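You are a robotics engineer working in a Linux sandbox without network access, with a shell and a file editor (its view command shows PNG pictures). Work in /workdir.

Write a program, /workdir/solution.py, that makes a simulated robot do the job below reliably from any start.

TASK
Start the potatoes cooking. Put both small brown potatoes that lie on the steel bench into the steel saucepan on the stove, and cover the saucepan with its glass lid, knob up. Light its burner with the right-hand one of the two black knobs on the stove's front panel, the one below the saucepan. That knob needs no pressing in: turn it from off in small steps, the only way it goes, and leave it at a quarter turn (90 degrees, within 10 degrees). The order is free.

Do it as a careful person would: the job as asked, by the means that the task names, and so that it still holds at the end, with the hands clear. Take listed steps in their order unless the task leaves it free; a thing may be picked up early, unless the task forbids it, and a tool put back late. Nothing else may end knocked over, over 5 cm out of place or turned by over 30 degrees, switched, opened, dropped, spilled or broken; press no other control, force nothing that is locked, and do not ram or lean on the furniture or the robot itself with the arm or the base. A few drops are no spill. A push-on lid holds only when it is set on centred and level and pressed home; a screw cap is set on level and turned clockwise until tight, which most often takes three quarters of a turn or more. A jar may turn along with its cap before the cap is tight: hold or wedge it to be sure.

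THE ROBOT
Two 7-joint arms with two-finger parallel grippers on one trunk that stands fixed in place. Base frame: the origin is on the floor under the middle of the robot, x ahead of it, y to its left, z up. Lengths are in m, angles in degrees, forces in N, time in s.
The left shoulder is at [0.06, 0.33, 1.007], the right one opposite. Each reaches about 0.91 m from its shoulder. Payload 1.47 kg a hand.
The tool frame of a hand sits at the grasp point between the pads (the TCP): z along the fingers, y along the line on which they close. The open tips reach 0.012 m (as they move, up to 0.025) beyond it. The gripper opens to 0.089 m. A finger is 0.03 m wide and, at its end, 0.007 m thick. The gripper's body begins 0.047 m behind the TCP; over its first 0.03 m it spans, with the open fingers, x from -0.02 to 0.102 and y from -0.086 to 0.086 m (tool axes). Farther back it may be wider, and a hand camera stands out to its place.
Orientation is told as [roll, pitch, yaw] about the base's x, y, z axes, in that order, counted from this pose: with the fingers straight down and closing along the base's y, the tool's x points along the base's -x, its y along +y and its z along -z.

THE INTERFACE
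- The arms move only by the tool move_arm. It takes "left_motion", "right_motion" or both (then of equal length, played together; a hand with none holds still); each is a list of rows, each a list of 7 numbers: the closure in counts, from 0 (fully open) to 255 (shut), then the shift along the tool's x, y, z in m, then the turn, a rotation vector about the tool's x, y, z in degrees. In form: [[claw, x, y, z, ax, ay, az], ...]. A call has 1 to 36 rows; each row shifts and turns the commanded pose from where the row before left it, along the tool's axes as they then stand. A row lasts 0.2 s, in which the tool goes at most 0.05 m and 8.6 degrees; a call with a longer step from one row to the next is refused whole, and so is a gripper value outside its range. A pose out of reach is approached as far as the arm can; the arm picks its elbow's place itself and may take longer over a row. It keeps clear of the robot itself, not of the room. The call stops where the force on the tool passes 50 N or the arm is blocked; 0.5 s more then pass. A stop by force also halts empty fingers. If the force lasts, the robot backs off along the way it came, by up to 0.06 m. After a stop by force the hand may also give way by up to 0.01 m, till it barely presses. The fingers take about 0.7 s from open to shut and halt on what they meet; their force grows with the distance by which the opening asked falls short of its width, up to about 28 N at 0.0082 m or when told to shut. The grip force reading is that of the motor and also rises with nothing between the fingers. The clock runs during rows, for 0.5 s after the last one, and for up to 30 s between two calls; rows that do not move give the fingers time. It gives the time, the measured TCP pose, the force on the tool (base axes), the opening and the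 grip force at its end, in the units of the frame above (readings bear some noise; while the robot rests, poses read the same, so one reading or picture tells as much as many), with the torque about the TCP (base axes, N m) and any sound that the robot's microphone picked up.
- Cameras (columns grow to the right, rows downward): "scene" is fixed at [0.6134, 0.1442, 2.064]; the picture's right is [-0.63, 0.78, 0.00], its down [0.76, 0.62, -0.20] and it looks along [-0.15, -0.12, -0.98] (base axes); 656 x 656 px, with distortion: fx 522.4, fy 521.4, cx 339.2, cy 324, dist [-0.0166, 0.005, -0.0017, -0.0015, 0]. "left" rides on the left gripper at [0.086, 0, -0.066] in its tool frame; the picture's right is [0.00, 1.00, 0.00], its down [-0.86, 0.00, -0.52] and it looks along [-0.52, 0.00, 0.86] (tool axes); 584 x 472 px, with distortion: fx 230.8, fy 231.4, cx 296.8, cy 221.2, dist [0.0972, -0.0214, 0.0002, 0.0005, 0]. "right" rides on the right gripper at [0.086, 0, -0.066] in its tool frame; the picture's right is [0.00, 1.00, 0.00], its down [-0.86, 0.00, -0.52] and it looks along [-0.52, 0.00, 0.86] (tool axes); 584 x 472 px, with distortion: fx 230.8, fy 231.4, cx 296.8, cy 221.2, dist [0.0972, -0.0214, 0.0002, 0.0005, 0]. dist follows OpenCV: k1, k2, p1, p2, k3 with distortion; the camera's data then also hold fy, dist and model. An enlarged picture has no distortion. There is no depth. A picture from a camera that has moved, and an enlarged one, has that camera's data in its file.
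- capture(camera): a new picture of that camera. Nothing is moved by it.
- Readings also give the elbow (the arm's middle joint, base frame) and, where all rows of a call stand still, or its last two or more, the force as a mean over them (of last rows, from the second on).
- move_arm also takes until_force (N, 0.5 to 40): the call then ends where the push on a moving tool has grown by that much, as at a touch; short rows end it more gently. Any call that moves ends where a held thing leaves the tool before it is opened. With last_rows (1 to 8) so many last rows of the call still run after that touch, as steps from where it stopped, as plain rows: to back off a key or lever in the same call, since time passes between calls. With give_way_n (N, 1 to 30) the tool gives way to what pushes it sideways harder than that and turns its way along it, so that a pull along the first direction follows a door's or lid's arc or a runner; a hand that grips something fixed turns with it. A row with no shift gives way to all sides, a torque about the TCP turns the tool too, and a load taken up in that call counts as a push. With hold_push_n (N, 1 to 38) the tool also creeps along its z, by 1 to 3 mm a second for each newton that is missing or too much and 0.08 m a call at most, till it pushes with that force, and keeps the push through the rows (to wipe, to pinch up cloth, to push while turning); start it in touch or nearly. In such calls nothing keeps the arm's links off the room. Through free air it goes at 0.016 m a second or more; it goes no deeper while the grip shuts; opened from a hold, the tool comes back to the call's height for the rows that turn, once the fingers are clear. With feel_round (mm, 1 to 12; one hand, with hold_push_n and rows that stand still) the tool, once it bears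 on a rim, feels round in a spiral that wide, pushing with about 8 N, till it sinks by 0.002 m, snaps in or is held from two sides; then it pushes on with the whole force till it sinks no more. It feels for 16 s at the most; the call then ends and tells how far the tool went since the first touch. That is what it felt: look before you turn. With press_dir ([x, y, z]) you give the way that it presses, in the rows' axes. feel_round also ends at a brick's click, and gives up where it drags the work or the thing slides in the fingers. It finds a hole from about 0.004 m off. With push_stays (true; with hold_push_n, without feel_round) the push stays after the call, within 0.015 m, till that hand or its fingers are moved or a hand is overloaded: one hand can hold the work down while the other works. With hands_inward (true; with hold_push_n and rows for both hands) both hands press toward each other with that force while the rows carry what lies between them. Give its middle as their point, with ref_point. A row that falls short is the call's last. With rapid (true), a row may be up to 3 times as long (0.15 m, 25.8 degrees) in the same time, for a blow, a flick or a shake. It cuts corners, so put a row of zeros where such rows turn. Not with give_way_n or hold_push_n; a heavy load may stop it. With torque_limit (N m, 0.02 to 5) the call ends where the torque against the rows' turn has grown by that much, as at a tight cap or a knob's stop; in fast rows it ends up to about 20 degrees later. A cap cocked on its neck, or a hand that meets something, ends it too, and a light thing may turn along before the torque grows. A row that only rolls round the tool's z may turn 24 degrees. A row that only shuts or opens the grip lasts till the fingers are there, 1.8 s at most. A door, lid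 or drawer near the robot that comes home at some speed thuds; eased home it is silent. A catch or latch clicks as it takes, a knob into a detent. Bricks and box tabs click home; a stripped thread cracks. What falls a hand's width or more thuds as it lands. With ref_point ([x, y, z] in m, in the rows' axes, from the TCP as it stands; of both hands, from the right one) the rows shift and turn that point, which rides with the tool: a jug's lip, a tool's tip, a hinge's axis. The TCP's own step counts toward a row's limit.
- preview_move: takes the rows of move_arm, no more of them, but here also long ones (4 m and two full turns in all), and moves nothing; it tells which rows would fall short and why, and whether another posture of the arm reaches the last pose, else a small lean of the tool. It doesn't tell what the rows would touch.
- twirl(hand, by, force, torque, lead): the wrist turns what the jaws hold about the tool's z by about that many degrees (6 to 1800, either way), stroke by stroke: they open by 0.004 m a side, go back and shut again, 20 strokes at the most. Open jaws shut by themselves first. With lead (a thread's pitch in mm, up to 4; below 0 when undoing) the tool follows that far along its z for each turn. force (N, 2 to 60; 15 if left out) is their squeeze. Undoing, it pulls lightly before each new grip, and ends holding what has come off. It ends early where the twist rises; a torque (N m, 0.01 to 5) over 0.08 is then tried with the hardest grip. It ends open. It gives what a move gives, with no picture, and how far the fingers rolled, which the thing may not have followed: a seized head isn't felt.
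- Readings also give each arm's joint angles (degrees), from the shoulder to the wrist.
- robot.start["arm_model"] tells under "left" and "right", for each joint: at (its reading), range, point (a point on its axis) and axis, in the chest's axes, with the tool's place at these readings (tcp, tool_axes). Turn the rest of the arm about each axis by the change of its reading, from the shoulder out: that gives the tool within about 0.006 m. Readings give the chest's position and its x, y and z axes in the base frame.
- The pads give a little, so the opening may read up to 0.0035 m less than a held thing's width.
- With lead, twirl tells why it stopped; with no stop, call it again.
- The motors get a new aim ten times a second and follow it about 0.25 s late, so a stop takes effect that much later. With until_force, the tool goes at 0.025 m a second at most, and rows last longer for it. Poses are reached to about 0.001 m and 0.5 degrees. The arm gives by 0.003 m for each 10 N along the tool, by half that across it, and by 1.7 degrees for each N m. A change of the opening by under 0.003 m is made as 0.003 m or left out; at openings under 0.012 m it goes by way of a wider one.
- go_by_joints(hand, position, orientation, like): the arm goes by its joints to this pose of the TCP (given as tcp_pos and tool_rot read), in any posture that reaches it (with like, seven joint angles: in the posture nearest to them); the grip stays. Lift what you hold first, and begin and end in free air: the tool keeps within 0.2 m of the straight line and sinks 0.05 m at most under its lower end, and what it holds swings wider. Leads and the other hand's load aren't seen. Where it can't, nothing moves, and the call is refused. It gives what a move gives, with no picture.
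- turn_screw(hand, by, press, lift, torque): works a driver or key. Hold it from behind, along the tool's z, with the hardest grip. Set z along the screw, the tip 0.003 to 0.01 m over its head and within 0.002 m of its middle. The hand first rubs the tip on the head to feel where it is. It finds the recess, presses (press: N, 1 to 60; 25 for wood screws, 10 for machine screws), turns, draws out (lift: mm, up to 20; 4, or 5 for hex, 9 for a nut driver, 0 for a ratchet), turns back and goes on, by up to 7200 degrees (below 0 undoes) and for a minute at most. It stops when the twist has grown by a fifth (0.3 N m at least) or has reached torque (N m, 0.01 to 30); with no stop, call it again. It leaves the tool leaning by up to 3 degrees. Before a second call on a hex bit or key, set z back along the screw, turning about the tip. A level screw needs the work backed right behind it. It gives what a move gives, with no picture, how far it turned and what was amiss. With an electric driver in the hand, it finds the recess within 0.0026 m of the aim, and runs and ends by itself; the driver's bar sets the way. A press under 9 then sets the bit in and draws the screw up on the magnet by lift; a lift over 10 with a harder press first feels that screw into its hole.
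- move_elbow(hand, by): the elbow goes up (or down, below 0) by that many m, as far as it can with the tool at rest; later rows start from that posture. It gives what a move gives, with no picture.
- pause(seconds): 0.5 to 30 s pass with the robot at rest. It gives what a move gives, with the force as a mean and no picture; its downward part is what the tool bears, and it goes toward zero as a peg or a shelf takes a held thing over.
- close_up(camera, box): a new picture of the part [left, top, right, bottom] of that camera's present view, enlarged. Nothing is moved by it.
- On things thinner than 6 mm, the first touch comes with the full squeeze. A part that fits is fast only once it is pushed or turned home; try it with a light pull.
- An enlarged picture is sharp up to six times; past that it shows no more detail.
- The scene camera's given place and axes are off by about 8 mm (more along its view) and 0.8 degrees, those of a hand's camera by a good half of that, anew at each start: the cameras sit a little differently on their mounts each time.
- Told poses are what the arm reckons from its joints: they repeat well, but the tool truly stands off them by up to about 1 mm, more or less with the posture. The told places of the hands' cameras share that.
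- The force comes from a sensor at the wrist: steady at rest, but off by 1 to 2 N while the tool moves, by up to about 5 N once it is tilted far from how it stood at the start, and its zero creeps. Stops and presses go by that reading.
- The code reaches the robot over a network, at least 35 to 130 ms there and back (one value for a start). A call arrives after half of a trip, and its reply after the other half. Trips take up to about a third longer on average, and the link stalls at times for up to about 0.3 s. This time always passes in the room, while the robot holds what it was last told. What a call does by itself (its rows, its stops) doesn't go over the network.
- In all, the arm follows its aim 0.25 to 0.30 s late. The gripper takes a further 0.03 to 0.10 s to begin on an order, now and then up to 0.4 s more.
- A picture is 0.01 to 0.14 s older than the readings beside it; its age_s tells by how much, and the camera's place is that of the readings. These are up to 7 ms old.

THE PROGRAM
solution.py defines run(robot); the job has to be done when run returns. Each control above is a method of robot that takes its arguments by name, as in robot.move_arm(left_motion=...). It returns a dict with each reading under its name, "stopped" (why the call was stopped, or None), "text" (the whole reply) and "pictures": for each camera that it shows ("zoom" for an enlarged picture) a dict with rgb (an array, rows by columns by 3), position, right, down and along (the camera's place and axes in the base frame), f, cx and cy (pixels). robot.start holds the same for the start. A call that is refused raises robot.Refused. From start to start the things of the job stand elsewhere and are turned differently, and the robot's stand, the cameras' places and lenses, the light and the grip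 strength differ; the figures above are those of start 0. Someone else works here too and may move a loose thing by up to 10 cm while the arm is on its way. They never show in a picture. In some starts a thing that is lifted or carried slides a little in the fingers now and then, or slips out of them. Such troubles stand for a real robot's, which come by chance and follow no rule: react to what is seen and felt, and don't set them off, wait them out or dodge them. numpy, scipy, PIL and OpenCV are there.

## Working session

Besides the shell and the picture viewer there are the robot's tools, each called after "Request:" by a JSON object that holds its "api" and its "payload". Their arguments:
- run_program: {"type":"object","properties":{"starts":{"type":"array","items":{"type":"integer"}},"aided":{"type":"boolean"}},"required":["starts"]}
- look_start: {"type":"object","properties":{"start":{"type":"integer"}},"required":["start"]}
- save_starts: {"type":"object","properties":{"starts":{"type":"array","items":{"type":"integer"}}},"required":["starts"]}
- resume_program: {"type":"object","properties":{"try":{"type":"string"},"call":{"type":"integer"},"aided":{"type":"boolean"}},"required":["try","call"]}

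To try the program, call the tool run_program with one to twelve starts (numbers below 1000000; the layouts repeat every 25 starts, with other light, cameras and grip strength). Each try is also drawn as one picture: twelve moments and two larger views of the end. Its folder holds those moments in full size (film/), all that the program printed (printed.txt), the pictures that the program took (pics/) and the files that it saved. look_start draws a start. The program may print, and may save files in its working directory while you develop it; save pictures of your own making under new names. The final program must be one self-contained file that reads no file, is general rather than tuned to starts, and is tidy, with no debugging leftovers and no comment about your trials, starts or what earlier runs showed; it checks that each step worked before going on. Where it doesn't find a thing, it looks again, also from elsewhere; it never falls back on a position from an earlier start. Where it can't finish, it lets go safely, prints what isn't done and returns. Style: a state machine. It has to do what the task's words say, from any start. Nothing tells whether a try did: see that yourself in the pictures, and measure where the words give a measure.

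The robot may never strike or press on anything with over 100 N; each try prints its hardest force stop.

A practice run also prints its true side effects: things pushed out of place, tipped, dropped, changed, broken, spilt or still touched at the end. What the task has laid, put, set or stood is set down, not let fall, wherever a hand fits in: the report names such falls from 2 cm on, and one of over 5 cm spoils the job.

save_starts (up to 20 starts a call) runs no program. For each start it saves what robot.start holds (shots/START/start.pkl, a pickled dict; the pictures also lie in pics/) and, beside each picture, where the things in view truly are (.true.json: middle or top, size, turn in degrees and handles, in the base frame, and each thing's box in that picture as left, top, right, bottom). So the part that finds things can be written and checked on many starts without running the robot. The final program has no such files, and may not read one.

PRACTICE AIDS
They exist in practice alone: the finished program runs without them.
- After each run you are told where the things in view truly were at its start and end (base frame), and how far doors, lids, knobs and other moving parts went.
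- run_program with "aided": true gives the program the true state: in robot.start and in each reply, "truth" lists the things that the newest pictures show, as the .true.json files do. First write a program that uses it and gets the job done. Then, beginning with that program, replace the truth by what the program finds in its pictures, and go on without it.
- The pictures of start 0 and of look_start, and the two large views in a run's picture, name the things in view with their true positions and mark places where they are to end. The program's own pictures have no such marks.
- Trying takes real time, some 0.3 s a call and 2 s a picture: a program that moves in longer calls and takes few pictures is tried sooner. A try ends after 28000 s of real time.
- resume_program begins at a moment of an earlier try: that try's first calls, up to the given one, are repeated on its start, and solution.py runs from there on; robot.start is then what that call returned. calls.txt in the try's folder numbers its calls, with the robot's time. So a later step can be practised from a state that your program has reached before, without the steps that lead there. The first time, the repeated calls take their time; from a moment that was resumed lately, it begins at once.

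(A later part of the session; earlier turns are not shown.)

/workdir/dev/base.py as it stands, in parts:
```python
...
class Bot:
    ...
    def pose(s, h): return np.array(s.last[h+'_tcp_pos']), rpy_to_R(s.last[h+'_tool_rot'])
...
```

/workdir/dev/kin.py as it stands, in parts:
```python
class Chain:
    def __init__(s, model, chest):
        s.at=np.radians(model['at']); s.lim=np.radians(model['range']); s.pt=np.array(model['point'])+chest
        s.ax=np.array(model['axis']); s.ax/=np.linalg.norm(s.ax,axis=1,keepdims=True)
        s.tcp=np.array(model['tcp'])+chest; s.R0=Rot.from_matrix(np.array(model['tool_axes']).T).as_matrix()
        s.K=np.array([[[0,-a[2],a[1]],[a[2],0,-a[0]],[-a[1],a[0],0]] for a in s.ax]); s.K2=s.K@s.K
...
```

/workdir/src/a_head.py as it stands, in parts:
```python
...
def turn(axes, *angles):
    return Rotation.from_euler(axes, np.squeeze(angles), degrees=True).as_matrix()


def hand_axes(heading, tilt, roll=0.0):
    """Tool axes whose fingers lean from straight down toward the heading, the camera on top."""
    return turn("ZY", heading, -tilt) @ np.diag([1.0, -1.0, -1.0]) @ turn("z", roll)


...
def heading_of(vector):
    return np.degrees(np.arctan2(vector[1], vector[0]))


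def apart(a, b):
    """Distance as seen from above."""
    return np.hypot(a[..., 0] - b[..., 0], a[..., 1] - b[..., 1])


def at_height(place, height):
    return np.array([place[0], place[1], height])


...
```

```bash
cd /workdir && cat > src/c_model.py <<'E'
# ---------------------------------------------------------------- models of the robot and the kitchen

OPEN = 0.0888                                   # the gripper's full opening
WRIST_REACH = 0.640                             # from the shoulder, the elbow all but straight
Pose = namedtuple("Pose", "place axes")


def raised(pose, by):
    return Pose(pose.place + by * UP, pose.axes)


def drawn_back(pose, by):
    return Pose(pose.place - by * pose.axes[:, 2], pose.axes)


def between(start, goal, step, step_angle):
    """Evenly spaced poses on the straight way to the goal, which is the last of them."""
    shift = goal.place - start.place
    twist = Rotation.from_matrix(start.axes.T @ goal.axes).as_rotvec()
    count = int(max(np.linalg.norm(shift) / step, np.degrees(np.linalg.norm(twist)) / step_angle)) + 1
    return [Pose(start.place + share * shift, start.axes @ Rotation.from_rotvec(share * twist).as_matrix())
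            for share in np.arange(1, count + 1) / count]


def finger_swing(width):
    return np.arcsin((width / 2 - 0.009) / 0.055)


def finger_tip(width):
    """How far the tips reach beyond the TCP at this opening."""
    return 0.055 * np.cos(finger_swing(width)) - 0.030


def hand_points(*widths):
    """Points on the hand's outer edges at these openings, in tool axes."""
    lines = [[(-.020, .048, -.047), (-.022, .050, -.100), (-.020, .044, -.147), (-.020, .040, -.190)],
             [(.028, .048, -.047), (.028, .050, -.100), (.025, .044, -.147), (.020, .040, -.190)],
             [(-.020, .017, -.047), (-.030, .017, -.080), (-.056, .017, -.080), (-.056, .017, -.115),
              (-.038, .017, -.147), (-.038, .017, -.190)],
             [(.028, .014, -.047), (.035, .014, -.110), (.072, .014, -.078), (.092, .014, -.062),
              (.108, .014, -.082), (.088, .014, -.100), (.038, .014, -.130)]]
    for width, side in product(widths, (-1, 1)):
        pad, tip, swing = width / 2, finger_tip(width), finger_swing(width) + 0.40
        knuckle = (.008, .035 + .057 * np.sin(swing), -.091 + .057 * np.cos(swing))
        finger = [(0, pad, tip), (.016, pad, tip), (.016, pad + .007, tip), (.016, pad + .008, tip - .038),
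                  (.012, pad + .020, tip - .043), knuckle, (.008, .040, -.095)]
        lines.append(np.array(finger) * (side, 1, 1))
    half = np.vstack([np.linspace(a, b, int(np.linalg.norm(np.subtract(a, b)) / 0.012) + 2)
                      for line in lines for a, b in zip(line, line[1:])])
    return np.vstack([half, half * (1, -1, 1)])


def wrist_stretch(shoulder, places, axes):
    """The least distance from the shoulder to the wrist with the TCP at these places."""
    behind = places - 0.247 * axes[:, 2] - shoulder
    lengthwise = behind @ axes[:, 2]
    return np.hypot(lengthwise, np.sqrt((behind ** 2).sum(-1) - lengthwise ** 2) - 0.076)


class Chain:
    """The kinematics of one arm, joint angles in radians."""

    def __init__(self, model, chest):
        self.rest = np.radians(model["at"])
        self.limits = np.radians(model["range"]).T
        self.points = np.array(model["point"]) + chest
        self.directions = np.array(model["axis"])
        self.tool = Pose(np.array(model["tcp"]) + chest, np.array(model["tool_axes"]).T)
        self.shoulder = self.points[0]

    def forward(self, joints):
        """The tool's pose, and a point on each joint's axis with the axis' direction."""
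        turns = Rotation.from_rotvec(self.directions * (joints - self.rest)[:, None]).as_matrix()
        axes, shift, points, directions = np.eye(3), np.zeros(3), [], []
        for point, direction, turned in zip(self.points, self.directions, turns):
            points.append(axes @ point + shift)
            directions.append(axes @ direction)
            shift, axes = shift + axes @ (point - turned @ point), axes @ turned
        tool = Pose(axes @ self.tool.place + shift, axes @ self.tool.axes)
        return tool, np.array(points), np.array(directions)

    def reach(self, joints, goal):
        """The nearest joint angles that put the tool at the goal, or None."""
        for _ in range(25):
            tool, points, directions = self.forward(joints)
            twist = Rotation.from_matrix(goal.axes @ tool.axes.T).as_rotvec()
            error = np.r_[goal.place - tool.place, 0.3 * twist]
            if np.linalg.norm(error) < 0.0005:
                within = (joints > self.limits[0] + 0.06) & (joints < self.limits[1] - 0.06)
                return joints if within.all() else None
            jacobian = np.c_[np.cross(directions, tool.place - points), 0.3 * directions].T
            change = jacobian.T @ np.linalg.solve(jacobian @ jacobian.T + 1e-4 * np.eye(6), error)
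            joints = joints + change * min(1.0, 0.3 / abs(change).max())
        return None

    def balls(self, joints):
        """Middles and radii of balls that enclose the arm from the elbow to the flange."""
        tool, points, _ = self.forward(joints)
        forearm = np.linspace(points[3], points[4], 5)
        flange = tool.place - np.outer([0.20, 0.24], tool.axes[:, 2])
        return np.vstack([forearm, flange]), np.array([0.09, 0.08, 0.07, 0.07, 0.075, 0.05, 0.05])


def from_box(points, low, high):
    """Signed distance from a box."""
    beyond = np.maximum(np.array(low) - points, points - np.array(high))
    return np.linalg.norm(np.maximum(beyond, 0), axis=-1) + np.minimum(beyond.max(-1), 0)


def from_ring(points, middle, outer, low, high, inner=-1.0):
    """Signed distance from an upright cylinder, which is hollow if it has an inner radius."""
    flat = np.stack([apart(points, middle), points[..., 2]], -1)
    return from_box(flat, (inner, low), (outer, high))


class Kitchen:
    """What has been found so far, and how much room it leaves."""

    def __init__(self, shoulders):
        self.shoulders = shoulders
        self.knob = None        # pose of the right knob: on its axis at the mark, x into the stove
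        self.pan = None         # middle of the rim
        self.handle = None      # direction of the pan's handle
        self.bowl = None
        self.lid = None         # middle of its knob
        self.potatoes = []      # those outside the pan
        self.in_pan = []

    def room(self, points, without=()):
        """Distance of each point from the nearest thing but the bench top and those named."""
        gaps = [from_ring(points, shoulder, 0.07, 0.7, 1.08) for shoulder in self.shoulders]
        if self.knob is not None:
            local = (points - at_height(self.knob.place, BENCH)) @ self.knob.axes
            stove = from_box(local, (KNOB_PANEL, -0.22, 0), (0.45, 0.52, 0.108))
            other_burner = from_box(local, (KNOB_PANEL - 0.01, 0.07, 0.1), (0.45, 0.60, 0.265))
            wall = 0.635 - local[..., 1]
            other_knob = from_box(local, (0, 0.268, 0.03), (0.03, 0.312, 0.074))
            gaps += [stove, other_burner, wall, other_knob]
            if "knob" not in without:
                gaps.append(from_box(local, (0, -0.005, 0.032), (0.03, 0.005, 0.072)))
                gaps.append(from_box(local, (KNOB_BAR - 0.001, -0.021, 0.031), (0.03, 0.021, 0.073)))
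        if self.pan is not None and "pan" not in without:
            gaps.append(from_ring(points, self.pan, PAN_RADIUS, BENCH + 0.1, PAN_RIM, PAN_INSIDE))
        if self.handle is not None:
            local = (points - self.pan) @ turn("z", heading_of(self.handle))
            gaps.append(from_box(local, (PAN_RADIUS + 0.015, -0.014, -0.04), (PAN_HANDLE, 0.014, -0.008)))
            gaps.append(from_box(local, (0.16, -0.014, -0.03), (PAN_HANDLE + 0.005, 0.014, 0.007)))
        if self.bowl is not None:
            gaps.append(from_ring(points, self.bowl, BOWL_RADIUS + 0.003, BENCH, BOWL_RIM))
        if self.lid is not None and "lid" not in without:
            foot = self.lid[2] - LID_HEAD
            gaps.append(from_ring(points, self.lid, LID_RADIUS, foot, foot + LID_GLASS - 0.005))
            gaps.append(from_ring(points, self.lid, LID_HEAD_RADIUS, foot, self.lid[2] + 0.007))
        gaps += [np.linalg.norm(points - potato.place, axis=-1) - POTATO_HALF[0]
                 for potato in self.potatoes if id(potato) not in without]
        return np.min(gaps, 0)


E
cat > dev/t_home.py <<'E'
for f in ('a_head','b_vision','c_model'): exec(open(f'src/{f}.py').read())
import pickle,time
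np.set_printoptions(precision=3, suppress=True, linewidth=200)
d=pickle.load(open('shots/3/start.pkl','rb'))
C={h:Chain(d['arm_model'][h],np.array(d['chest position'])) for h in('left','right')}
def follow(c,q,stops):
    out=[]
    for g in stops:
        for p in between(c.forward(q)[0],g,0.025,5):
            q=c.reach(q,p)
            if q is None: return None
            out.append(q)
    return np.array(out)
def solve(c,goal,n=60,seed=0):
    rng=np.random.default_rng(seed); out=[]
    for _ in range(n):
        q=np.radians([rng.uniform(-90,90),rng.uniform(-70,30),rng.uniform(-90,90),120,rng.uniform(-120,120),rng.uniform(10,110),rng.uniform(-90,90)])
        for _ in range(1):
            r=c.reach(q,goal)
            if r is not None: out.append(r)
    return out
if __name__=='__main__':
  c=C['right']
  home=Pose(np.array([0.45,-0.15,1.12]),hand_axes(20,40))
  for q in sorted(solve(c,home,25),key=lambda q:q[0]):
    P=c.forward(q)[1]; s=''
    for kx,ky in((0.507,0.05),(0.507,-0.05),(0.607,0.05),(0.607,-0.05)):
        k=np.array([kx,ky,0.832])
        stops=[Pose(k+[-0.12,0,0.12],hand_axes(0,65)),Pose(k+[-0.013,0,0.003],hand_axes(0,78))]+[Pose(k+[-0.013,0,0.004],hand_axes(0,78-r/9,-r)) for r in(30,60,90)]
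        Q=follow(c,q,stops)
        if Q is None: s+=' none';continue
        low=min((b[0][:,2]-b[1]).min() for b in map(c.balls,Q))
        s+=f' | {low:.3f} {np.degrees(Q[-1]).round().astype(int)}'
    print(np.degrees(q).round().astype(int),P[3].round(2),s)
E
python3 dev/t_home.py
```

```text
[-96  54 141 137 -59  59  47] [ 0.07 -0.54  1.21]  | 0.827 [ -96  -30  149  124 -103   42   63] | 0.827 [ -98  -20  145  139 -120   44   74] | 0.827 [ -96  -46  133  108 -103   23   66] none
[-86 -99  34 135  92 113 -48] [ 0.07 -0.03  1.  ]  none none none none
[-52 -71  44 136  70  73 -43] [-0.07 -0.1   1.14]  none none none none
[-51 -70  45 136  69  73 -43] [-0.08 -0.1   1.14]  none none none none
[-51 -70  44 136  69  72 -42] [-0.08 -0.1   1.14]  none none none none
[-41 -62  43 137  61  62 -38] [-0.1  -0.14  1.18]  none none none none
[-14 -45  31 140  36  43 -21] [-0.1  -0.26  1.25]  | 0.765 [-56 -77 110 133  11  -7 -10] | 0.755 [-58 -74 111 148  11 -24 -12] | 0.758 [-76 -78 111 119   5 -11 -11] | 0.750 [-79 -75 111 133   5 -28 -14]
[-14 -45  31 140  36  43 -21] [-0.1  -0.26  1.25]  | 0.766 [-56 -77 110 133  11  -7 -10] | 0.756 [-58 -74 111 148  11 -24 -11] | 0.759 [-76 -78 110 119   5 -11 -11] | 0.750 [-79 -75 111 133   5 -28 -14]
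[-10 -44  29 141  32  41 -18] [-0.1  -0.27  1.25]  | 0.770 [-56 -77 109 133   5  -7  -5] | 0.761 [-58 -76 110 149   5 -24  -6] | 0.764 [-76 -78 109 119  -1 -11  -5] | 0.754 [-79 -77 110 133   0 -28  -9]
[ -5 -42  25 141  27  40 -15] [-0.1  -0.29  1.26]  | 0.777 [-56 -77 107 133  -3  -7   2] | 0.769 [-57 -78 107 149  -2 -24   1] | 0.772 [-76 -78 108 118  -9 -11   2] | 0.760 [-78 -79 107 133  -6 -28  -1]
[  3 -40  19 142  18  37  -8] [-0.09 -0.32  1.26]  | 0.791 [-56 -76 105 132 -17  -7  14] | 0.784 [-56 -81 103 148 -15 -24  14] | 0.786 [-76 -78 105 118 -22 -11  14] | 0.773 [-77 -83 103 132 -17 -28  11]
[  4 -40  19 142  17  37  -8] [-0.09 -0.32  1.26]  | 0.792 [-57 -76 105 132 -18  -7  15] | 0.786 [-56 -81 103 148 -16 -24  15] | 0.787 [-76 -78 105 117 -23 -11  15] | 0.774 [-77 -83 103 132 -17 -28  12]
[ 15 -38   9 142   5  36   1] [-0.08 -0.36  1.27]  | 0.812 [-57 -75 102 130 -37  -6  31] | 0.807 [-56 -87  98 147 -32 -26  31] | 0.809 [-76 -79 102 115 -41 -11  33] | 0.795 [-76 -90  97 130 -31 -31  29]
[ 19 -38   6 142   1  36   4] [-0.07 -0.37  1.27]  | 0.819 [-58 -75 102 130 -43  -6  37] | 0.814 [-55 -89  97 146 -37 -27  37] | 0.817 [-77 -79 102 114 -48 -11  39] | 0.802 [-76 -93  95 130 -35 -32  35]
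[ 21 -38   4 142  -1  36   6] [-0.07 -0.38  1.27]  | 0.824 [-58 -74 101 129 -47  -5  40] | 0.818 [-55 -90  96 145 -40 -28  40] | 0.822 [-77 -79 101 113 -51 -10  43] | 0.807 [-76 -94  94 129 -38 -33  38]
[ 30 -38  -3 142 -11  36  13] [-0.06 -0.4   1.27]  | 0.827 [-59 -71 102 126 -65  -2  55] | 0.827 [-56 -99  92 142 -52 -33  56] | 0.827 [-78 -77 101 108 -75  -8  64] | 0.827 [ -77 -104   87  126  -47  -39   55]
[ 34 -38  -7 142 -15  37  16] [-0.05 -0.41  1.27]  | 0.827 [-61 -67 103 124 -74   1  62] | 0.827 [ -56 -104   89  141  -56  -37   64] | 0.827 [-80 -72 105 106 -85  -4  71] | 0.819 [ -77 -111   83  124  -50  -43   63]
[ 60 -43 -26 140 -39  44  34] [-0.   -0.48  1.25]  | 0.827 [  46   26   10  125 -111   58   58] | 0.827 [  33   16   14  140 -123   56   66] | 0.827 [  51   34   -6  110 -114   45   57] | 0.827 [  44   26   -7  124 -129   44   67]
[ 60 -43 -26 140 -39  44  34] [-0.   -0.48  1.25]  | 0.827 [  46   26   10  125 -111   58   58] | 0.827 [  34   16   14  140 -122   56   66] | 0.827 [  51   34   -6  110 -114   45   57] | 0.827 [  44   26   -7  124 -129   43   67]
[ 70 -46 -32 139 -47  49  39] [ 0.02 -0.51  1.24]  | 0.827 [  62   26   -7  124 -108   52   60] | 0.827 [  55   16   -7  140 -121   52   69] | 0.827 [  65   37  -23  109 -110   37   60] | 0.827 [  63   29  -28  122 -128   37   73]
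[ 76 -49 -35 138 -52  53  43] [ 0.04 -0.52  1.23]  | 0.827 [  71   27  -16  124 -106   48   62] | 0.827 [  65   17  -18  139 -121   49   71] | 0.827 [  73   39  -32  109 -108   32   62] | 0.827 [  74   33  -40  121 -127   31   79]
[ 80 -51 -38 138 -56  56  45] [ 0.06 -0.54  1.22]  | 0.827 [  78   28  -24  124 -105   45   63] | 0.827 [  75   18  -28  139 -120   47   72] | 0.827 [  79   42  -40  108 -105   28   64] none
[ 137   63 -136  137   63   64  -39] [-0.09 -0.14  1.17]  none none none none
```

```bash
cd /workdir; ls; ls src dev runs v | head -100; cat src/a_head.py
```

```text
dev
pics
runs
shots
solution.py
src
start0
summ.py
v
dev:
base.py
e1.py
e2.py
e3.py
geo.py
kin.py
m1.py
m2.py
m3.py
m4.py
m5.py
m6.py
m7.py
mont.py
t_cal.py
t_cal2.py
t_home.py
t_pot.py
t_vis.py

runs:
003_start3
004_start3
005_start3

src:
a_head.py
b_vision.py
c_model.py

v:
a.png
m_left0.png
m_left1.png
m_right0.png
m_right1.png
m_scene0.png
m_scene1.png
"""Start the potatoes cooking: both potatoes into the saucepan, the lid on, the burner lit.

The right hand moves the potatoes and turns the knob, the left hand moves the lid. All places
come from the cameras. Moves are tried first on a model of the arm and the kitchen.
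Lengths are in m, angles in degrees, places in the base frame.
"""
from collections import Counter, namedtuple
from itertools import product

import cv2
import numpy as np
from scipy.spatial.transform import Rotation

UP = np.array([0.0, 0.0, 1.0])
BENCH = 0.78                                    # height of the bench top

POTATO_HALF = np.array([0.0255, 0.020, 0.016])  # half its length, width and height

PAN_RIM = BENCH + 0.2295                        # height of the rim, the pan being on its burner
PAN_FLOOR = BENCH + 0.142
PAN_RADIUS = 0.0885
PAN_INSIDE = 0.081
PAN_HANDLE = 0.26                               # from the pan's middle to the handle's end

LID_RADIUS = 0.089
LID_RIM = 0.008                                 # heights over the lid's lowest edge
LID_GLASS = 0.025
LID_HEAD = 0.0515                               # the widest part of its knob
LID_HEAD_RADIUS = 0.020

KNOB_AXIS = BENCH + 0.052
KNOB_MARK = 0.0113                              # from the axis to the middle of the red mark
KNOB_BAR = 0.017                                # from the mark back to the knob's skirt
KNOB_PANEL = 0.025                              # from the mark back to the panel
KNOB_GOAL = 90.0

BOWL_RIM = BENCH + 0.059
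BOWL_RADIUS = 0.064


class Trouble(Exception):
    """A step did not work; the state machine decides whether to try again."""


# ---------------------------------------------------------------- geometry

def turn(axes, *angles):
    return Rotation.from_euler(axes, np.squeeze(angles), degrees=True).as_matrix()


def hand_axes(heading, tilt, roll=0.0):
    """Tool axes whose fingers lean from straight down toward the heading, the camera on top."""
    return turn("ZY", heading, -tilt) @ np.diag([1.0, -1.0, -1.0]) @ turn("z", roll)


def level(heading):
    return turn("z", heading)[:, 0]


def heading_of(vector):
    return np.degrees(np.arctan2(vector[1], vector[0]))


def apart(a, b):
    """Distance as seen from above."""
    return np.hypot(a[..., 0] - b[..., 0], a[..., 1] - b[..., 1])


def at_height(place, height):
    return np.array([place[0], place[1], height])


def lattice(middle, span, step):
    """Points about a middle, out to the span along each axis, as an array (nx, ny, nz, 3)."""
    counts = [round(reach / step) for reach in span]
    lines = [c + step * np.arange(-n, n + 1) for c, n in zip(middle, counts)]
    return np.stack(np.meshgrid(*lines, indexing="ij"), -1)


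def grid_search(score, middle, stages):
    """Maximise score(places, step) over ever finer lattices; give the place and its score."""
    for span, step in stages:
        places = lattice(middle, span, step).reshape(-1, 3)
        values = score(places, step)
        middle = places[values.argmax()]
    return middle, values.max()
```

```bash
cd /workdir; cat src/b_vision.py
```

```text
# ---------------------------------------------------------------- vision

CIRCLE = np.array([level(angle) for angle in range(0, 360, 6)])
Potato = namedtuple("Potato", "place heading area contrast")


class View:
    """A picture with its camera; shift corrects the camera's place, along its own axes."""

    def __init__(self, picture, shift=(0.0, 0.0, 0.0)):
        self.rgb = cv2.GaussianBlur(picture["rgb"].astype(np.float32), (0, 0), 0.7)
        self.grey = np.log(self.rgb.mean(2) + 12)
        self.axes = np.array([picture["right"], picture["down"], picture["along"]], float)
        self.origin = np.array(picture["position"]) + np.array(shift) @ self.axes
        self.focal = np.array([picture["f"], picture.get("fy", picture["f"])])
        self.middle = np.array([picture["cx"], picture["cy"]])
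        self.dist = np.array(picture.get("dist", np.zeros(5)), float)

    def project(self, points):
        local = (points - self.origin) @ self.axes.T
        depth = np.maximum(local[..., 2], 1e-3)
        x, y = local[..., 0] / depth, local[..., 1] / depth
        k1, k2, p1, p2, k3 = self.dist
        r2 = np.minimum(x * x + y * y, 4.0)
        gain = 1 + r2 * (k1 + r2 * (k2 + r2 * k3))
        bent = [x * gain + 2 * p1 * x * y + p2 * (r2 + 2 * x * x),
                y * gain + 2 * p2 * x * y + p1 * (r2 + 2 * y * y)]
        return np.stack(bent, -1) * self.focal + self.middle

    def sample(self, image, points):
        """The image's values where an array (rows, columns, 3) of points appears; NaN outside."""
        pixels = np.clip(self.project(points), -9, 9999).astype(np.float32)
        return cv2.remap(image, pixels, None, cv2.INTER_LINEAR, borderValue=[np.nan] * 4)

    def brighter(self, points, offsets):
        """By how much the picture is brighter at points + offsets than at points - offsets."""
        step = self.sample(self.grey, points + offsets) - self.sample(self.grey, points - offsets)
        return np.nan_to_num(step)

    def rays(self, pixels):
        flat = ((np.array(pixels, float) - self.middle) / self.focal).reshape(-1, 1, 2)
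        flat = cv2.undistortPoints(flat, np.eye(3), self.dist).reshape(-1, 2)
        return np.c_[flat, np.ones(len(flat))] @ self.axes

    def on_plane(self, pixels, point, normal):
        rays = self.rays(pixels)
        return self.origin + rays * ((point - self.origin) @ normal / (rays @ normal))[:, None]


def camera_shift(views, poses):
    """How far a hand's camera sits off its told place, from the outline of its open fingers."""
    edges = [((0.016, 0.0520, -0.003), (0.016, 0.0520, 0.009), (0, 1, 0)),
             ((0.016, 0.0530, -0.024), (0.016, 0.0530, -0.008), (0, 1, 0)),
             ((-0.011, 0.0444, 0.0114), (0.011, 0.0444, 0.0114), (0, 0, 1)),
             ((-0.0135, 0.0444, -0.021), (-0.0135, 0.0444, 0.008), (-2, 0, 0)),
             ((0.016, 0.0475, 0.0114), (0.016, 0.0505, 0.0114), (0, 0, 1))]
    sides = [(1, 1, 1), (1, -1, 1)]
    outline = np.vstack([np.linspace(a, b, 8) * side for a, b, _ in edges for side in sides])
    outward = np.vstack([np.tile(n, (8, 1)) * side for _, _, n in edges for side in sides])

    def score(shifts, step):
        steps = [view.brighter(place + outline @ axes.T - (shifts @ view.axes)[:, None],
                               outward @ axes.T * max(step, 0.0005))
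                 for view, (place, axes) in zip(views, poses)]
        return np.tanh(1.5 * np.array(steps)).mean((0, 2))

    stages = [([0.0135] * 3, 0.0015), ([0.002] * 3, 0.0005), ([0.0006] * 3, 0.0002)]
    return grid_search(score, np.zeros(3), stages)[0]


def rim_score(views, places, radius, step):
    """How well level circles about the places follow edges, of either sign, in the views."""
    gap = max(0.7 * step, 0.0008)
    points = places[:, None] + radius * CIRCLE
    across = [np.tanh(4 * abs(view.brighter(points, gap * CIRCLE))) for view in views]
    along = [np.tanh(4 * abs(view.brighter(points, gap * np.cross(UP, CIRCLE)))) for view in views]
    return (np.array(across) - np.array(along)).mean((0, 2))


def disc_score(views, places, radius, step):
    """How much darker than their surroundings level discs about the places are."""
    gap = max(step, 0.001)
    points = places[:, None] + radius * CIRCLE[::2]
    return np.mean([np.tanh(2 * view.brighter(points, gap * CIRCLE[::2])) for view in views], (0, 2))


def find_pan(views, near, span):
    """The middle of the saucepan's rim, and how clearly it shows."""
    stages = [((*span, 0), 0.005), ((0.006, 0.006, 0), 0.0015), ((0.002, 0.002, 0), 0.0005)]
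    return grid_search(lambda places, step: rim_score(views, places, PAN_RADIUS, step),
                       at_height(near, PAN_RIM), stages)


def find_handle(views, pan):
    """The level direction in which the saucepan's handle stands out."""
    ways = np.array([level(angle) for angle in range(360)])
    sideways = np.cross(UP, ways)[:, None]
    spine = pan - 0.005 * UP + ways[:, None] * np.linspace(0.13, 0.24, 20)[:, None]
    score = 0
    for view in views:
        flanks = [abs(view.brighter(spine + side * 0.011 * sideways, 0.005 * sideways))
                  - abs(view.brighter(spine + side * 0.011 * sideways, 0.005 * ways[:, None]))
                  for side in (-1, 1)]
        score = score + np.tanh(4 * np.array(flanks)).mean(2).min(0)
    return ways[score.argmax()]


def find_bowl(views, near, span):
    """The middle of the white bowl's rim, or None."""
    def score(places, step):
        inside = places[:, None] + 0.05 * CIRCLE[::4]
        white = [np.nan_to_num(view.sample(view.grey, inside) - np.median(view.grey))
                 for view in views]
        return (rim_score(views, places, BOWL_RADIUS, step)
                + 0.3 * np.tanh(3 * np.array(white)).mean((0, 2)))

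    place, value = grid_search(score, at_height(near, BOWL_RIM), [((*span, 0), 0.005)])
    return place if value > 0.3 else None


def find_lid(views, near, span):
    """The middle of the lid's knob, which is a dark disc over a ring, and how clearly it shows."""
    def score(places, step):
        ring = rim_score(views, places - (LID_HEAD - LID_RIM) * UP, LID_RADIUS, step)
        return disc_score(views, places, LID_HEAD_RADIUS, step) + ring

    stages = [((*span, 0), 0.005), ((0.006, 0.006, 0), 0.0015), ((0.002, 0.002, 0), 0.0005)]
    return grid_search(score, near, stages)


def find_potatoes(view, near, span):
    """Potato-sized yellow-brown blobs on the level of near, the clearest first."""
    step = 0.002
    grid = lattice(near, (*span, 0), step)[:, :, 0]
    rgb = view.sample(view.rgb, grid)
    unseen = np.isnan(rgb[..., 0])
    rgb = np.nan_to_num(rgb)
    warmth = cv2.GaussianBlur(np.log((rgb[..., 0] + 30) / (rgb[..., 2] + 30)), (0, 0), 0.8)
    disc = cv2.getStructuringElement(cv2.MORPH_ELLIPSE, (33, 33))
    lifted = cv2.morphologyEx(warmth, cv2.MORPH_TOPHAT, disc)
    count, patches = cv2.connectedComponents((lifted > 0.15).astype(np.uint8))
    found = []
    for patch in range(1, count):
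        inside = patches == patch
        if inside.sum() * step ** 2 < 0.0007:
            continue
        peak = np.percentile(lifted[inside], 90)
        blob = (inside & (lifted > 0.55 * peak)).astype(np.uint8)
        blob = cv2.morphologyEx(blob, cv2.MORPH_OPEN, np.ones((5, 5), np.uint8))
        red, green, blue = np.log(rgb[inside].mean(0) + 8)
        if red - green > 0.52 * (red - blue) or red - green < 0.12 * (red - blue):
            continue
        pieces, labels = cv2.connectedComponents(blob)
        for piece in range(1, pieces):
            mask = labels == piece
            cut_off = unseen[cv2.dilate(mask.astype(np.uint8), None) > 0].any()
            if not cut_off:
                found += shape_potatoes(view, grid[mask], step, peak)
    return sorted(found, key=lambda potato: -potato.contrast)


def shape_potatoes(view, points, step, contrast):
    """Read a blob as one potato, as two that touch, or as none."""
    place = points.mean(0)
    slant = (place - view.origin)[:2] / (view.origin[2] - place[2])
    spread = np.cov(points[:, :2].T) - np.outer(slant, slant) * POTATO_HALF[2] ** 2 / 4
    moments, ways = np.linalg.eigh(spread)
    width, length = 4 * np.sqrt(np.maximum(moments, 1e-9))
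    area = np.pi / 4 * width * length
    if width < 0.022 or length < 0.034 or width > 0.062 or length > 0.125:
        return []
    if length < 0.070:
        return [Potato(place, heading_of(ways[:, 1]), area, contrast)]
    ahead = (points - place)[:, :2] @ ways[:, 1] > 0
    halves = [shape_potatoes(view, half, step, contrast) for half in (points[ahead], points[~ahead])]
    return halves[0] + halves[1] if all(halves) else []


def red_marks(view):
    """Pixels of the small red marks on black in a view, each as an array (n, 2)."""
    red, green, blue = np.moveaxis(view.rgb, 2, 0)
    redness = (red - green) - np.maximum(green - blue, 0)
    count, labels = cv2.connectedComponents(((redness > 14) & (red > 1.45 * green)).astype(np.uint8))
    marks = []
    for label in range(1, count):
        inside = labels == label
        around = cv2.dilate(inside.astype(np.uint8), None, iterations=5) > 0
        if inside.sum() >= 3 and np.median(green[around & ~inside]) < 75:
            rows, columns = np.nonzero(inside & (redness > 0.4 * redness[inside].max()))
            marks.append(np.c_[columns, rows])
    return marks
```

```bash
cd /workdir; cat src/c_model.py; cat dev/base.py
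```

```text
# ---------------------------------------------------------------- models of the robot and the kitchen

OPEN = 0.0888                                   # the gripper's full opening
WRIST_REACH = 0.640                             # from the shoulder, the elbow all but straight
Pose = namedtuple("Pose", "place axes")


def raised(pose, by):
    return Pose(pose.place + by * UP, pose.axes)


def drawn_back(pose, by):
    return Pose(pose.place - by * pose.axes[:, 2], pose.axes)


def between(start, goal, step, step_angle):
    """Evenly spaced poses on the straight way to the goal, which is the last of them."""
    shift = goal.place - start.place
    twist = Rotation.from_matrix(start.axes.T @ goal.axes).as_rotvec()
    count = int(max(np.linalg.norm(shift) / step, np.degrees(np.linalg.norm(twist)) / step_angle)) + 1
    return [Pose(start.place + share * shift, start.axes @ Rotation.from_rotvec(share * twist).as_matrix())
            for share in np.arange(1, count + 1) / count]


def finger_swing(width):
    return np.arcsin((width / 2 - 0.009) / 0.055)


def finger_tip(width):
    """How far the tips reach beyond the TCP at this opening."""
    return 0.055 * np.cos(finger_swing(width)) - 0.030


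def hand_points(*widths):
    """Points on the hand's outer edges at these openings, in tool axes."""
    lines = [[(-.020, .048, -.047), (-.022, .050, -.100), (-.020, .044, -.147), (-.020, .040, -.190)],
             [(.028, .048, -.047), (.028, .050, -.100), (.025, .044, -.147), (.020, .040, -.190)],
             [(-.020, .017, -.047), (-.030, .017, -.080), (-.056, .017, -.080), (-.056, .017, -.115),
              (-.038, .017, -.147), (-.038, .017, -.190)],
             [(.028, .014, -.047), (.035, .014, -.110), (.072, .014, -.078), (.092, .014, -.062),
              (.108, .014, -.082), (.088, .014, -.100), (.038, .014, -.130)]]
    for width, side in product(widths, (-1, 1)):
        pad, tip, swing = width / 2, finger_tip(width), finger_swing(width) + 0.40
        knuckle = (.008, .035 + .057 * np.sin(swing), -.091 + .057 * np.cos(swing))
        finger = [(0, pad, tip), (.016, pad, tip), (.016, pad + .007, tip), (.016, pad + .008, tip - .038),
                  (.012, pad + .020, tip - .043), knuckle, (.008, .040, -.095)]
        lines.append(np.array(finger) * (side, 1, 1))
    half = np.vstack([np.linspace(a, b, int(np.linalg.norm(np.subtract(a, b)) / 0.012) + 2)
                      for line in lines for a, b in zip(line, line[1:])])
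    return np.vstack([half, half * (1, -1, 1)])


def wrist_stretch(shoulder, places, axes):
    """The least distance from the shoulder to the wrist with the TCP at these places."""
    behind = places - 0.247 * axes[:, 2] - shoulder
    lengthwise = behind @ axes[:, 2]
    return np.hypot(lengthwise, np.sqrt((behind ** 2).sum(-1) - lengthwise ** 2) - 0.076)


class Chain:
    """The kinematics of one arm, joint angles in radians."""

    def __init__(self, model, chest):
        self.rest = np.radians(model["at"])
        self.limits = np.radians(model["range"]).T
        self.points = np.array(model["point"]) + chest
        self.directions = np.array(model["axis"])
        self.tool = Pose(np.array(model["tcp"]) + chest, np.array(model["tool_axes"]).T)
        self.shoulder = self.points[0]

    def forward(self, joints):
        """The tool's pose, and a point on each joint's axis with the axis' direction."""
        turns = Rotation.from_rotvec(self.directions * (joints - self.rest)[:, None]).as_matrix()
        axes, shift, points, directions = np.eye(3), np.zeros(3), [], []
        for point, direction, turned in zip(self.points, self.directions, turns):
            points.append(axes @ point + shift)
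            directions.append(axes @ direction)
            shift, axes = shift + axes @ (point - turned @ point), axes @ turned
        tool = Pose(axes @ self.tool.place + shift, axes @ self.tool.axes)
        return tool, np.array(points), np.array(directions)

    def reach(self, joints, goal):
        """The nearest joint angles that put the tool at the goal, or None."""
        for _ in range(25):
            tool, points, directions = self.forward(joints)
            twist = Rotation.from_matrix(goal.axes @ tool.axes.T).as_rotvec()
            error = np.r_[goal.place - tool.place, 0.3 * twist]
            if np.linalg.norm(error) < 0.0005:
                within = (joints > self.limits[0] + 0.06) & (joints < self.limits[1] - 0.06)
                return joints if within.all() else None
            jacobian = np.c_[np.cross(directions, tool.place - points), 0.3 * directions].T
            change = jacobian.T @ np.linalg.solve(jacobian @ jacobian.T + 1e-4 * np.eye(6), error)
            joints = joints + change * min(1.0, 0.3 / abs(change).max())
        return None

    def balls(self, joints):
        """Middles and radii of balls that enclose the arm from the elbow to the flange."""
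        tool, points, _ = self.forward(joints)
        forearm = np.linspace(points[3], points[4], 5)
        flange = tool.place - np.outer([0.20, 0.24], tool.axes[:, 2])
        return np.vstack([forearm, flange]), np.array([0.09, 0.08, 0.07, 0.07, 0.075, 0.05, 0.05])


def from_box(points, low, high):
    """Signed distance from a box."""
    beyond = np.maximum(np.array(low) - points, points - np.array(high))
    return np.linalg.norm(np.maximum(beyond, 0), axis=-1) + np.minimum(beyond.max(-1), 0)


def from_ring(points, middle, outer, low, high, inner=-1.0):
    """Signed distance from an upright cylinder, which is hollow if it has an inner radius."""
    flat = np.stack([apart(points, middle), points[..., 2]], -1)
    return from_box(flat, (inner, low), (outer, high))


class Kitchen:
    """What has been found so far, and how much room it leaves."""

    def __init__(self, shoulders):
        self.shoulders = shoulders
        self.knob = None        # pose of the right knob: on its axis at the mark, x into the stove
        self.pan = None         # middle of the rim
        self.handle = None      # direction of the pan's handle
        self.bowl = None
        self.lid = None         # middle of its knob
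        self.potatoes = []      # those outside the pan
        self.in_pan = []

    def room(self, points, without=()):
        """Distance of each point from the nearest thing but the bench top and those named."""
        gaps = [from_ring(points, shoulder, 0.07, 0.7, 1.08) for shoulder in self.shoulders]
        if self.knob is not None:
            local = (points - at_height(self.knob.place, BENCH)) @ self.knob.axes
            stove = from_box(local, (KNOB_PANEL, -0.22, 0), (0.45, 0.52, 0.108))
            other_burner = from_box(local, (KNOB_PANEL - 0.01, 0.07, 0.1), (0.45, 0.60, 0.265))
            wall = 0.635 - local[..., 1]
            other_knob = from_box(local, (0, 0.268, 0.03), (0.03, 0.312, 0.074))
            gaps += [stove, other_burner, wall, other_knob]
            if "knob" not in without:
                gaps.append(from_box(local, (0, -0.005, 0.032), (0.03, 0.005, 0.072)))
                gaps.append(from_box(local, (KNOB_BAR - 0.001, -0.021, 0.031), (0.03, 0.021, 0.073)))
        if self.pan is not None and "pan" not in without:
            gaps.append(from_ring(points, self.pan, PAN_RADIUS, BENCH + 0.1, PAN_RIM, PAN_INSIDE))
        if self.handle is not None:
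            local = (points - self.pan) @ turn("z", heading_of(self.handle))
            gaps.append(from_box(local, (PAN_RADIUS + 0.015, -0.014, -0.04), (PAN_HANDLE, 0.014, -0.008)))
            gaps.append(from_box(local, (0.16, -0.014, -0.03), (PAN_HANDLE + 0.005, 0.014, 0.007)))
        if self.bowl is not None:
            gaps.append(from_ring(points, self.bowl, BOWL_RADIUS + 0.003, BENCH, BOWL_RIM))
        if self.lid is not None and "lid" not in without:
            foot = self.lid[2] - LID_HEAD
            gaps.append(from_ring(points, self.lid, LID_RADIUS, foot, foot + LID_GLASS - 0.005))
            gaps.append(from_ring(points, self.lid, LID_HEAD_RADIUS, foot, self.lid[2] + 0.007))
        gaps += [np.linalg.norm(points - potato.place, axis=-1) - POTATO_HALF[0]
                 for potato in self.potatoes if id(potato) not in without]
        return np.min(gaps, 0)


import numpy as np, cv2, pickle
from scipy.spatial.transform import Rotation as Rot
np.set_printoptions(precision=4, suppress=True, linewidth=160)
DOWN = np.diag([-1.0, 1.0, -1.0])
def rpy_to_R(rpy): return Rot.from_euler('xyz', rpy, degrees=True).as_matrix() @ DOWN
def R_to_rpy(R): return Rot.from_matrix(R @ DOWN.T).as_euler('xyz', degrees=True)
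def aim(az, tilt, roll=0.0):
    """fingers lean by tilt from straight down towards azimuth az; camera on the upper side"""
    return (Rot.from_euler('z', az, degrees=True) * Rot.from_euler('y', -tilt, degrees=True)).as_matrix() @ np.diag([1.0,-1.0,-1.0]) @ Rot.from_euler('z', roll, degrees=True).as_matrix()
class Bot:
    def __init__(s, robot):
        s.r = robot; s.last = robot.start; s.claw = {'left':0,'right':0}; s.log=[]
    def pose(s, h): return np.array(s.last[h+'_tcp_pos']), rpy_to_R(s.last[h+'_tool_rot'])
    def rows(s, h, p, R, step=0.04, turn=7.5, claw=None):
        p0, R0 = s.pose(h)
        if claw is not None: s.claw[h]=claw
        rv = Rot.from_matrix(R0.T @ R).as_rotvec(degrees=True)
        n = max(1, int(np.ceil(max(np.linalg.norm(p-p0)/step, np.linalg.norm(rv)/turn))))
        out=[]; Rk=R0
        for k in range(n):
            out.append([int(s.claw[h]), *map(float,Rk.T@(p-p0)/n), *map(float,rv/n)])
            Rk = Rk @ Rot.from_rotvec(rv/n, degrees=True).as_matrix()
        return out
    def go(s, h, p, R=None, step=0.04, turn=7.5, claw=None, **kw):
        p=np.array(p,float)
        if R is None: R=s.pose(h)[1]
        rows = s.rows(h,p,R,step,turn,claw)
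        for i in range(0,len(rows),36):
            s.last = s.r.move_arm(**{h+'_motion':rows[i:i+36]}, **kw)
            if s.last['stopped']: break
        s.show(h,p)
        return s.last
    def joints(s,h,p,R,like=None):
        kw={} if like is None else {'like':[float(x) for x in like]}
        s.last=s.r.go_by_joints(hand=h,position=[float(x) for x in p],orientation=[float(x) for x in R_to_rpy(R)],**kw)
        s.show(h,p); return s.last
    def show(s,h,p=None):
        L=s.last
        print(h,'t',L['time_s'],'want',None if p is None else np.array(p),'at',L[h+'_tcp_pos'],L[h+'_tool_rot'],'q',L[h+'_joint angles'],'F',L[h+'_force'],'T',L[h+'_torque'],'w',L[h+'_grip_width'],'stop',L['stopped'],'pics',list(L.get('pictures',{})))
    def snap(s,cam,box=None,tag=''):
        r = s.r.capture(camera=cam) if box is None else s.r.close_up(camera=cam,box=[int(b) for b in box])
        pic=r['pictures'][cam if box is None else 'zoom']
        s.log.append((tag,cam,pic,{k:v for k,v in s.last.items() if k not in('pictures','arm_model')}))
        return pic
    def dump(s): pickle.dump(s.log,open('log.pkl','wb'))
def project(pic,P):
    P=np.atleast_2d(P)-pic['position']
    x=P@pic['right']/(P@pic['along']); y=P@pic['down']/(P@pic['along'])
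    if pic.get('dist') is not None:
        k1,k2,p1,p2,k3=pic['dist']; r2=x*x+y*y; g=1+k1*r2+k2*r2**2+k3*r2**3
        x,y=x*g+2*p1*x*y+p2*(r2+2*x*x), y*g+p1*(r2+2*y*y)+2*p2*x*y
    return np.stack([pic['f']*x+pic['cx'],pic.get('fy',pic['f'])*y+pic['cy']],-1)
def rays(pic,uv):
    uv=np.atleast_2d(np.array(uv,float))
    K=np.array([[pic['f'],0,pic['cx']],[0,pic.get('fy',pic['f']),pic['cy']],[0,0,1]])
    n=cv2.undistortPointsIter(uv.reshape(-1,1,2),K,np.array(pic.get('dist',np.zeros(5)),float),None,None,(3,30,1e-9)).reshape(-1,2)
    d=n[:,:1]*pic['right']+n[:,1:]*pic['down']+pic['along']
    return d/np.linalg.norm(d,axis=1,keepdims=True)
def box_at(pic,P,half):
    u,v=project(pic,P)[0]; H,W=pic['rgb'].shape[:2]
    u=np.clip(u,half,W-half); v=np.clip(v,half,H-half)
    return [u-half,v-half,u+half,v+half]
```

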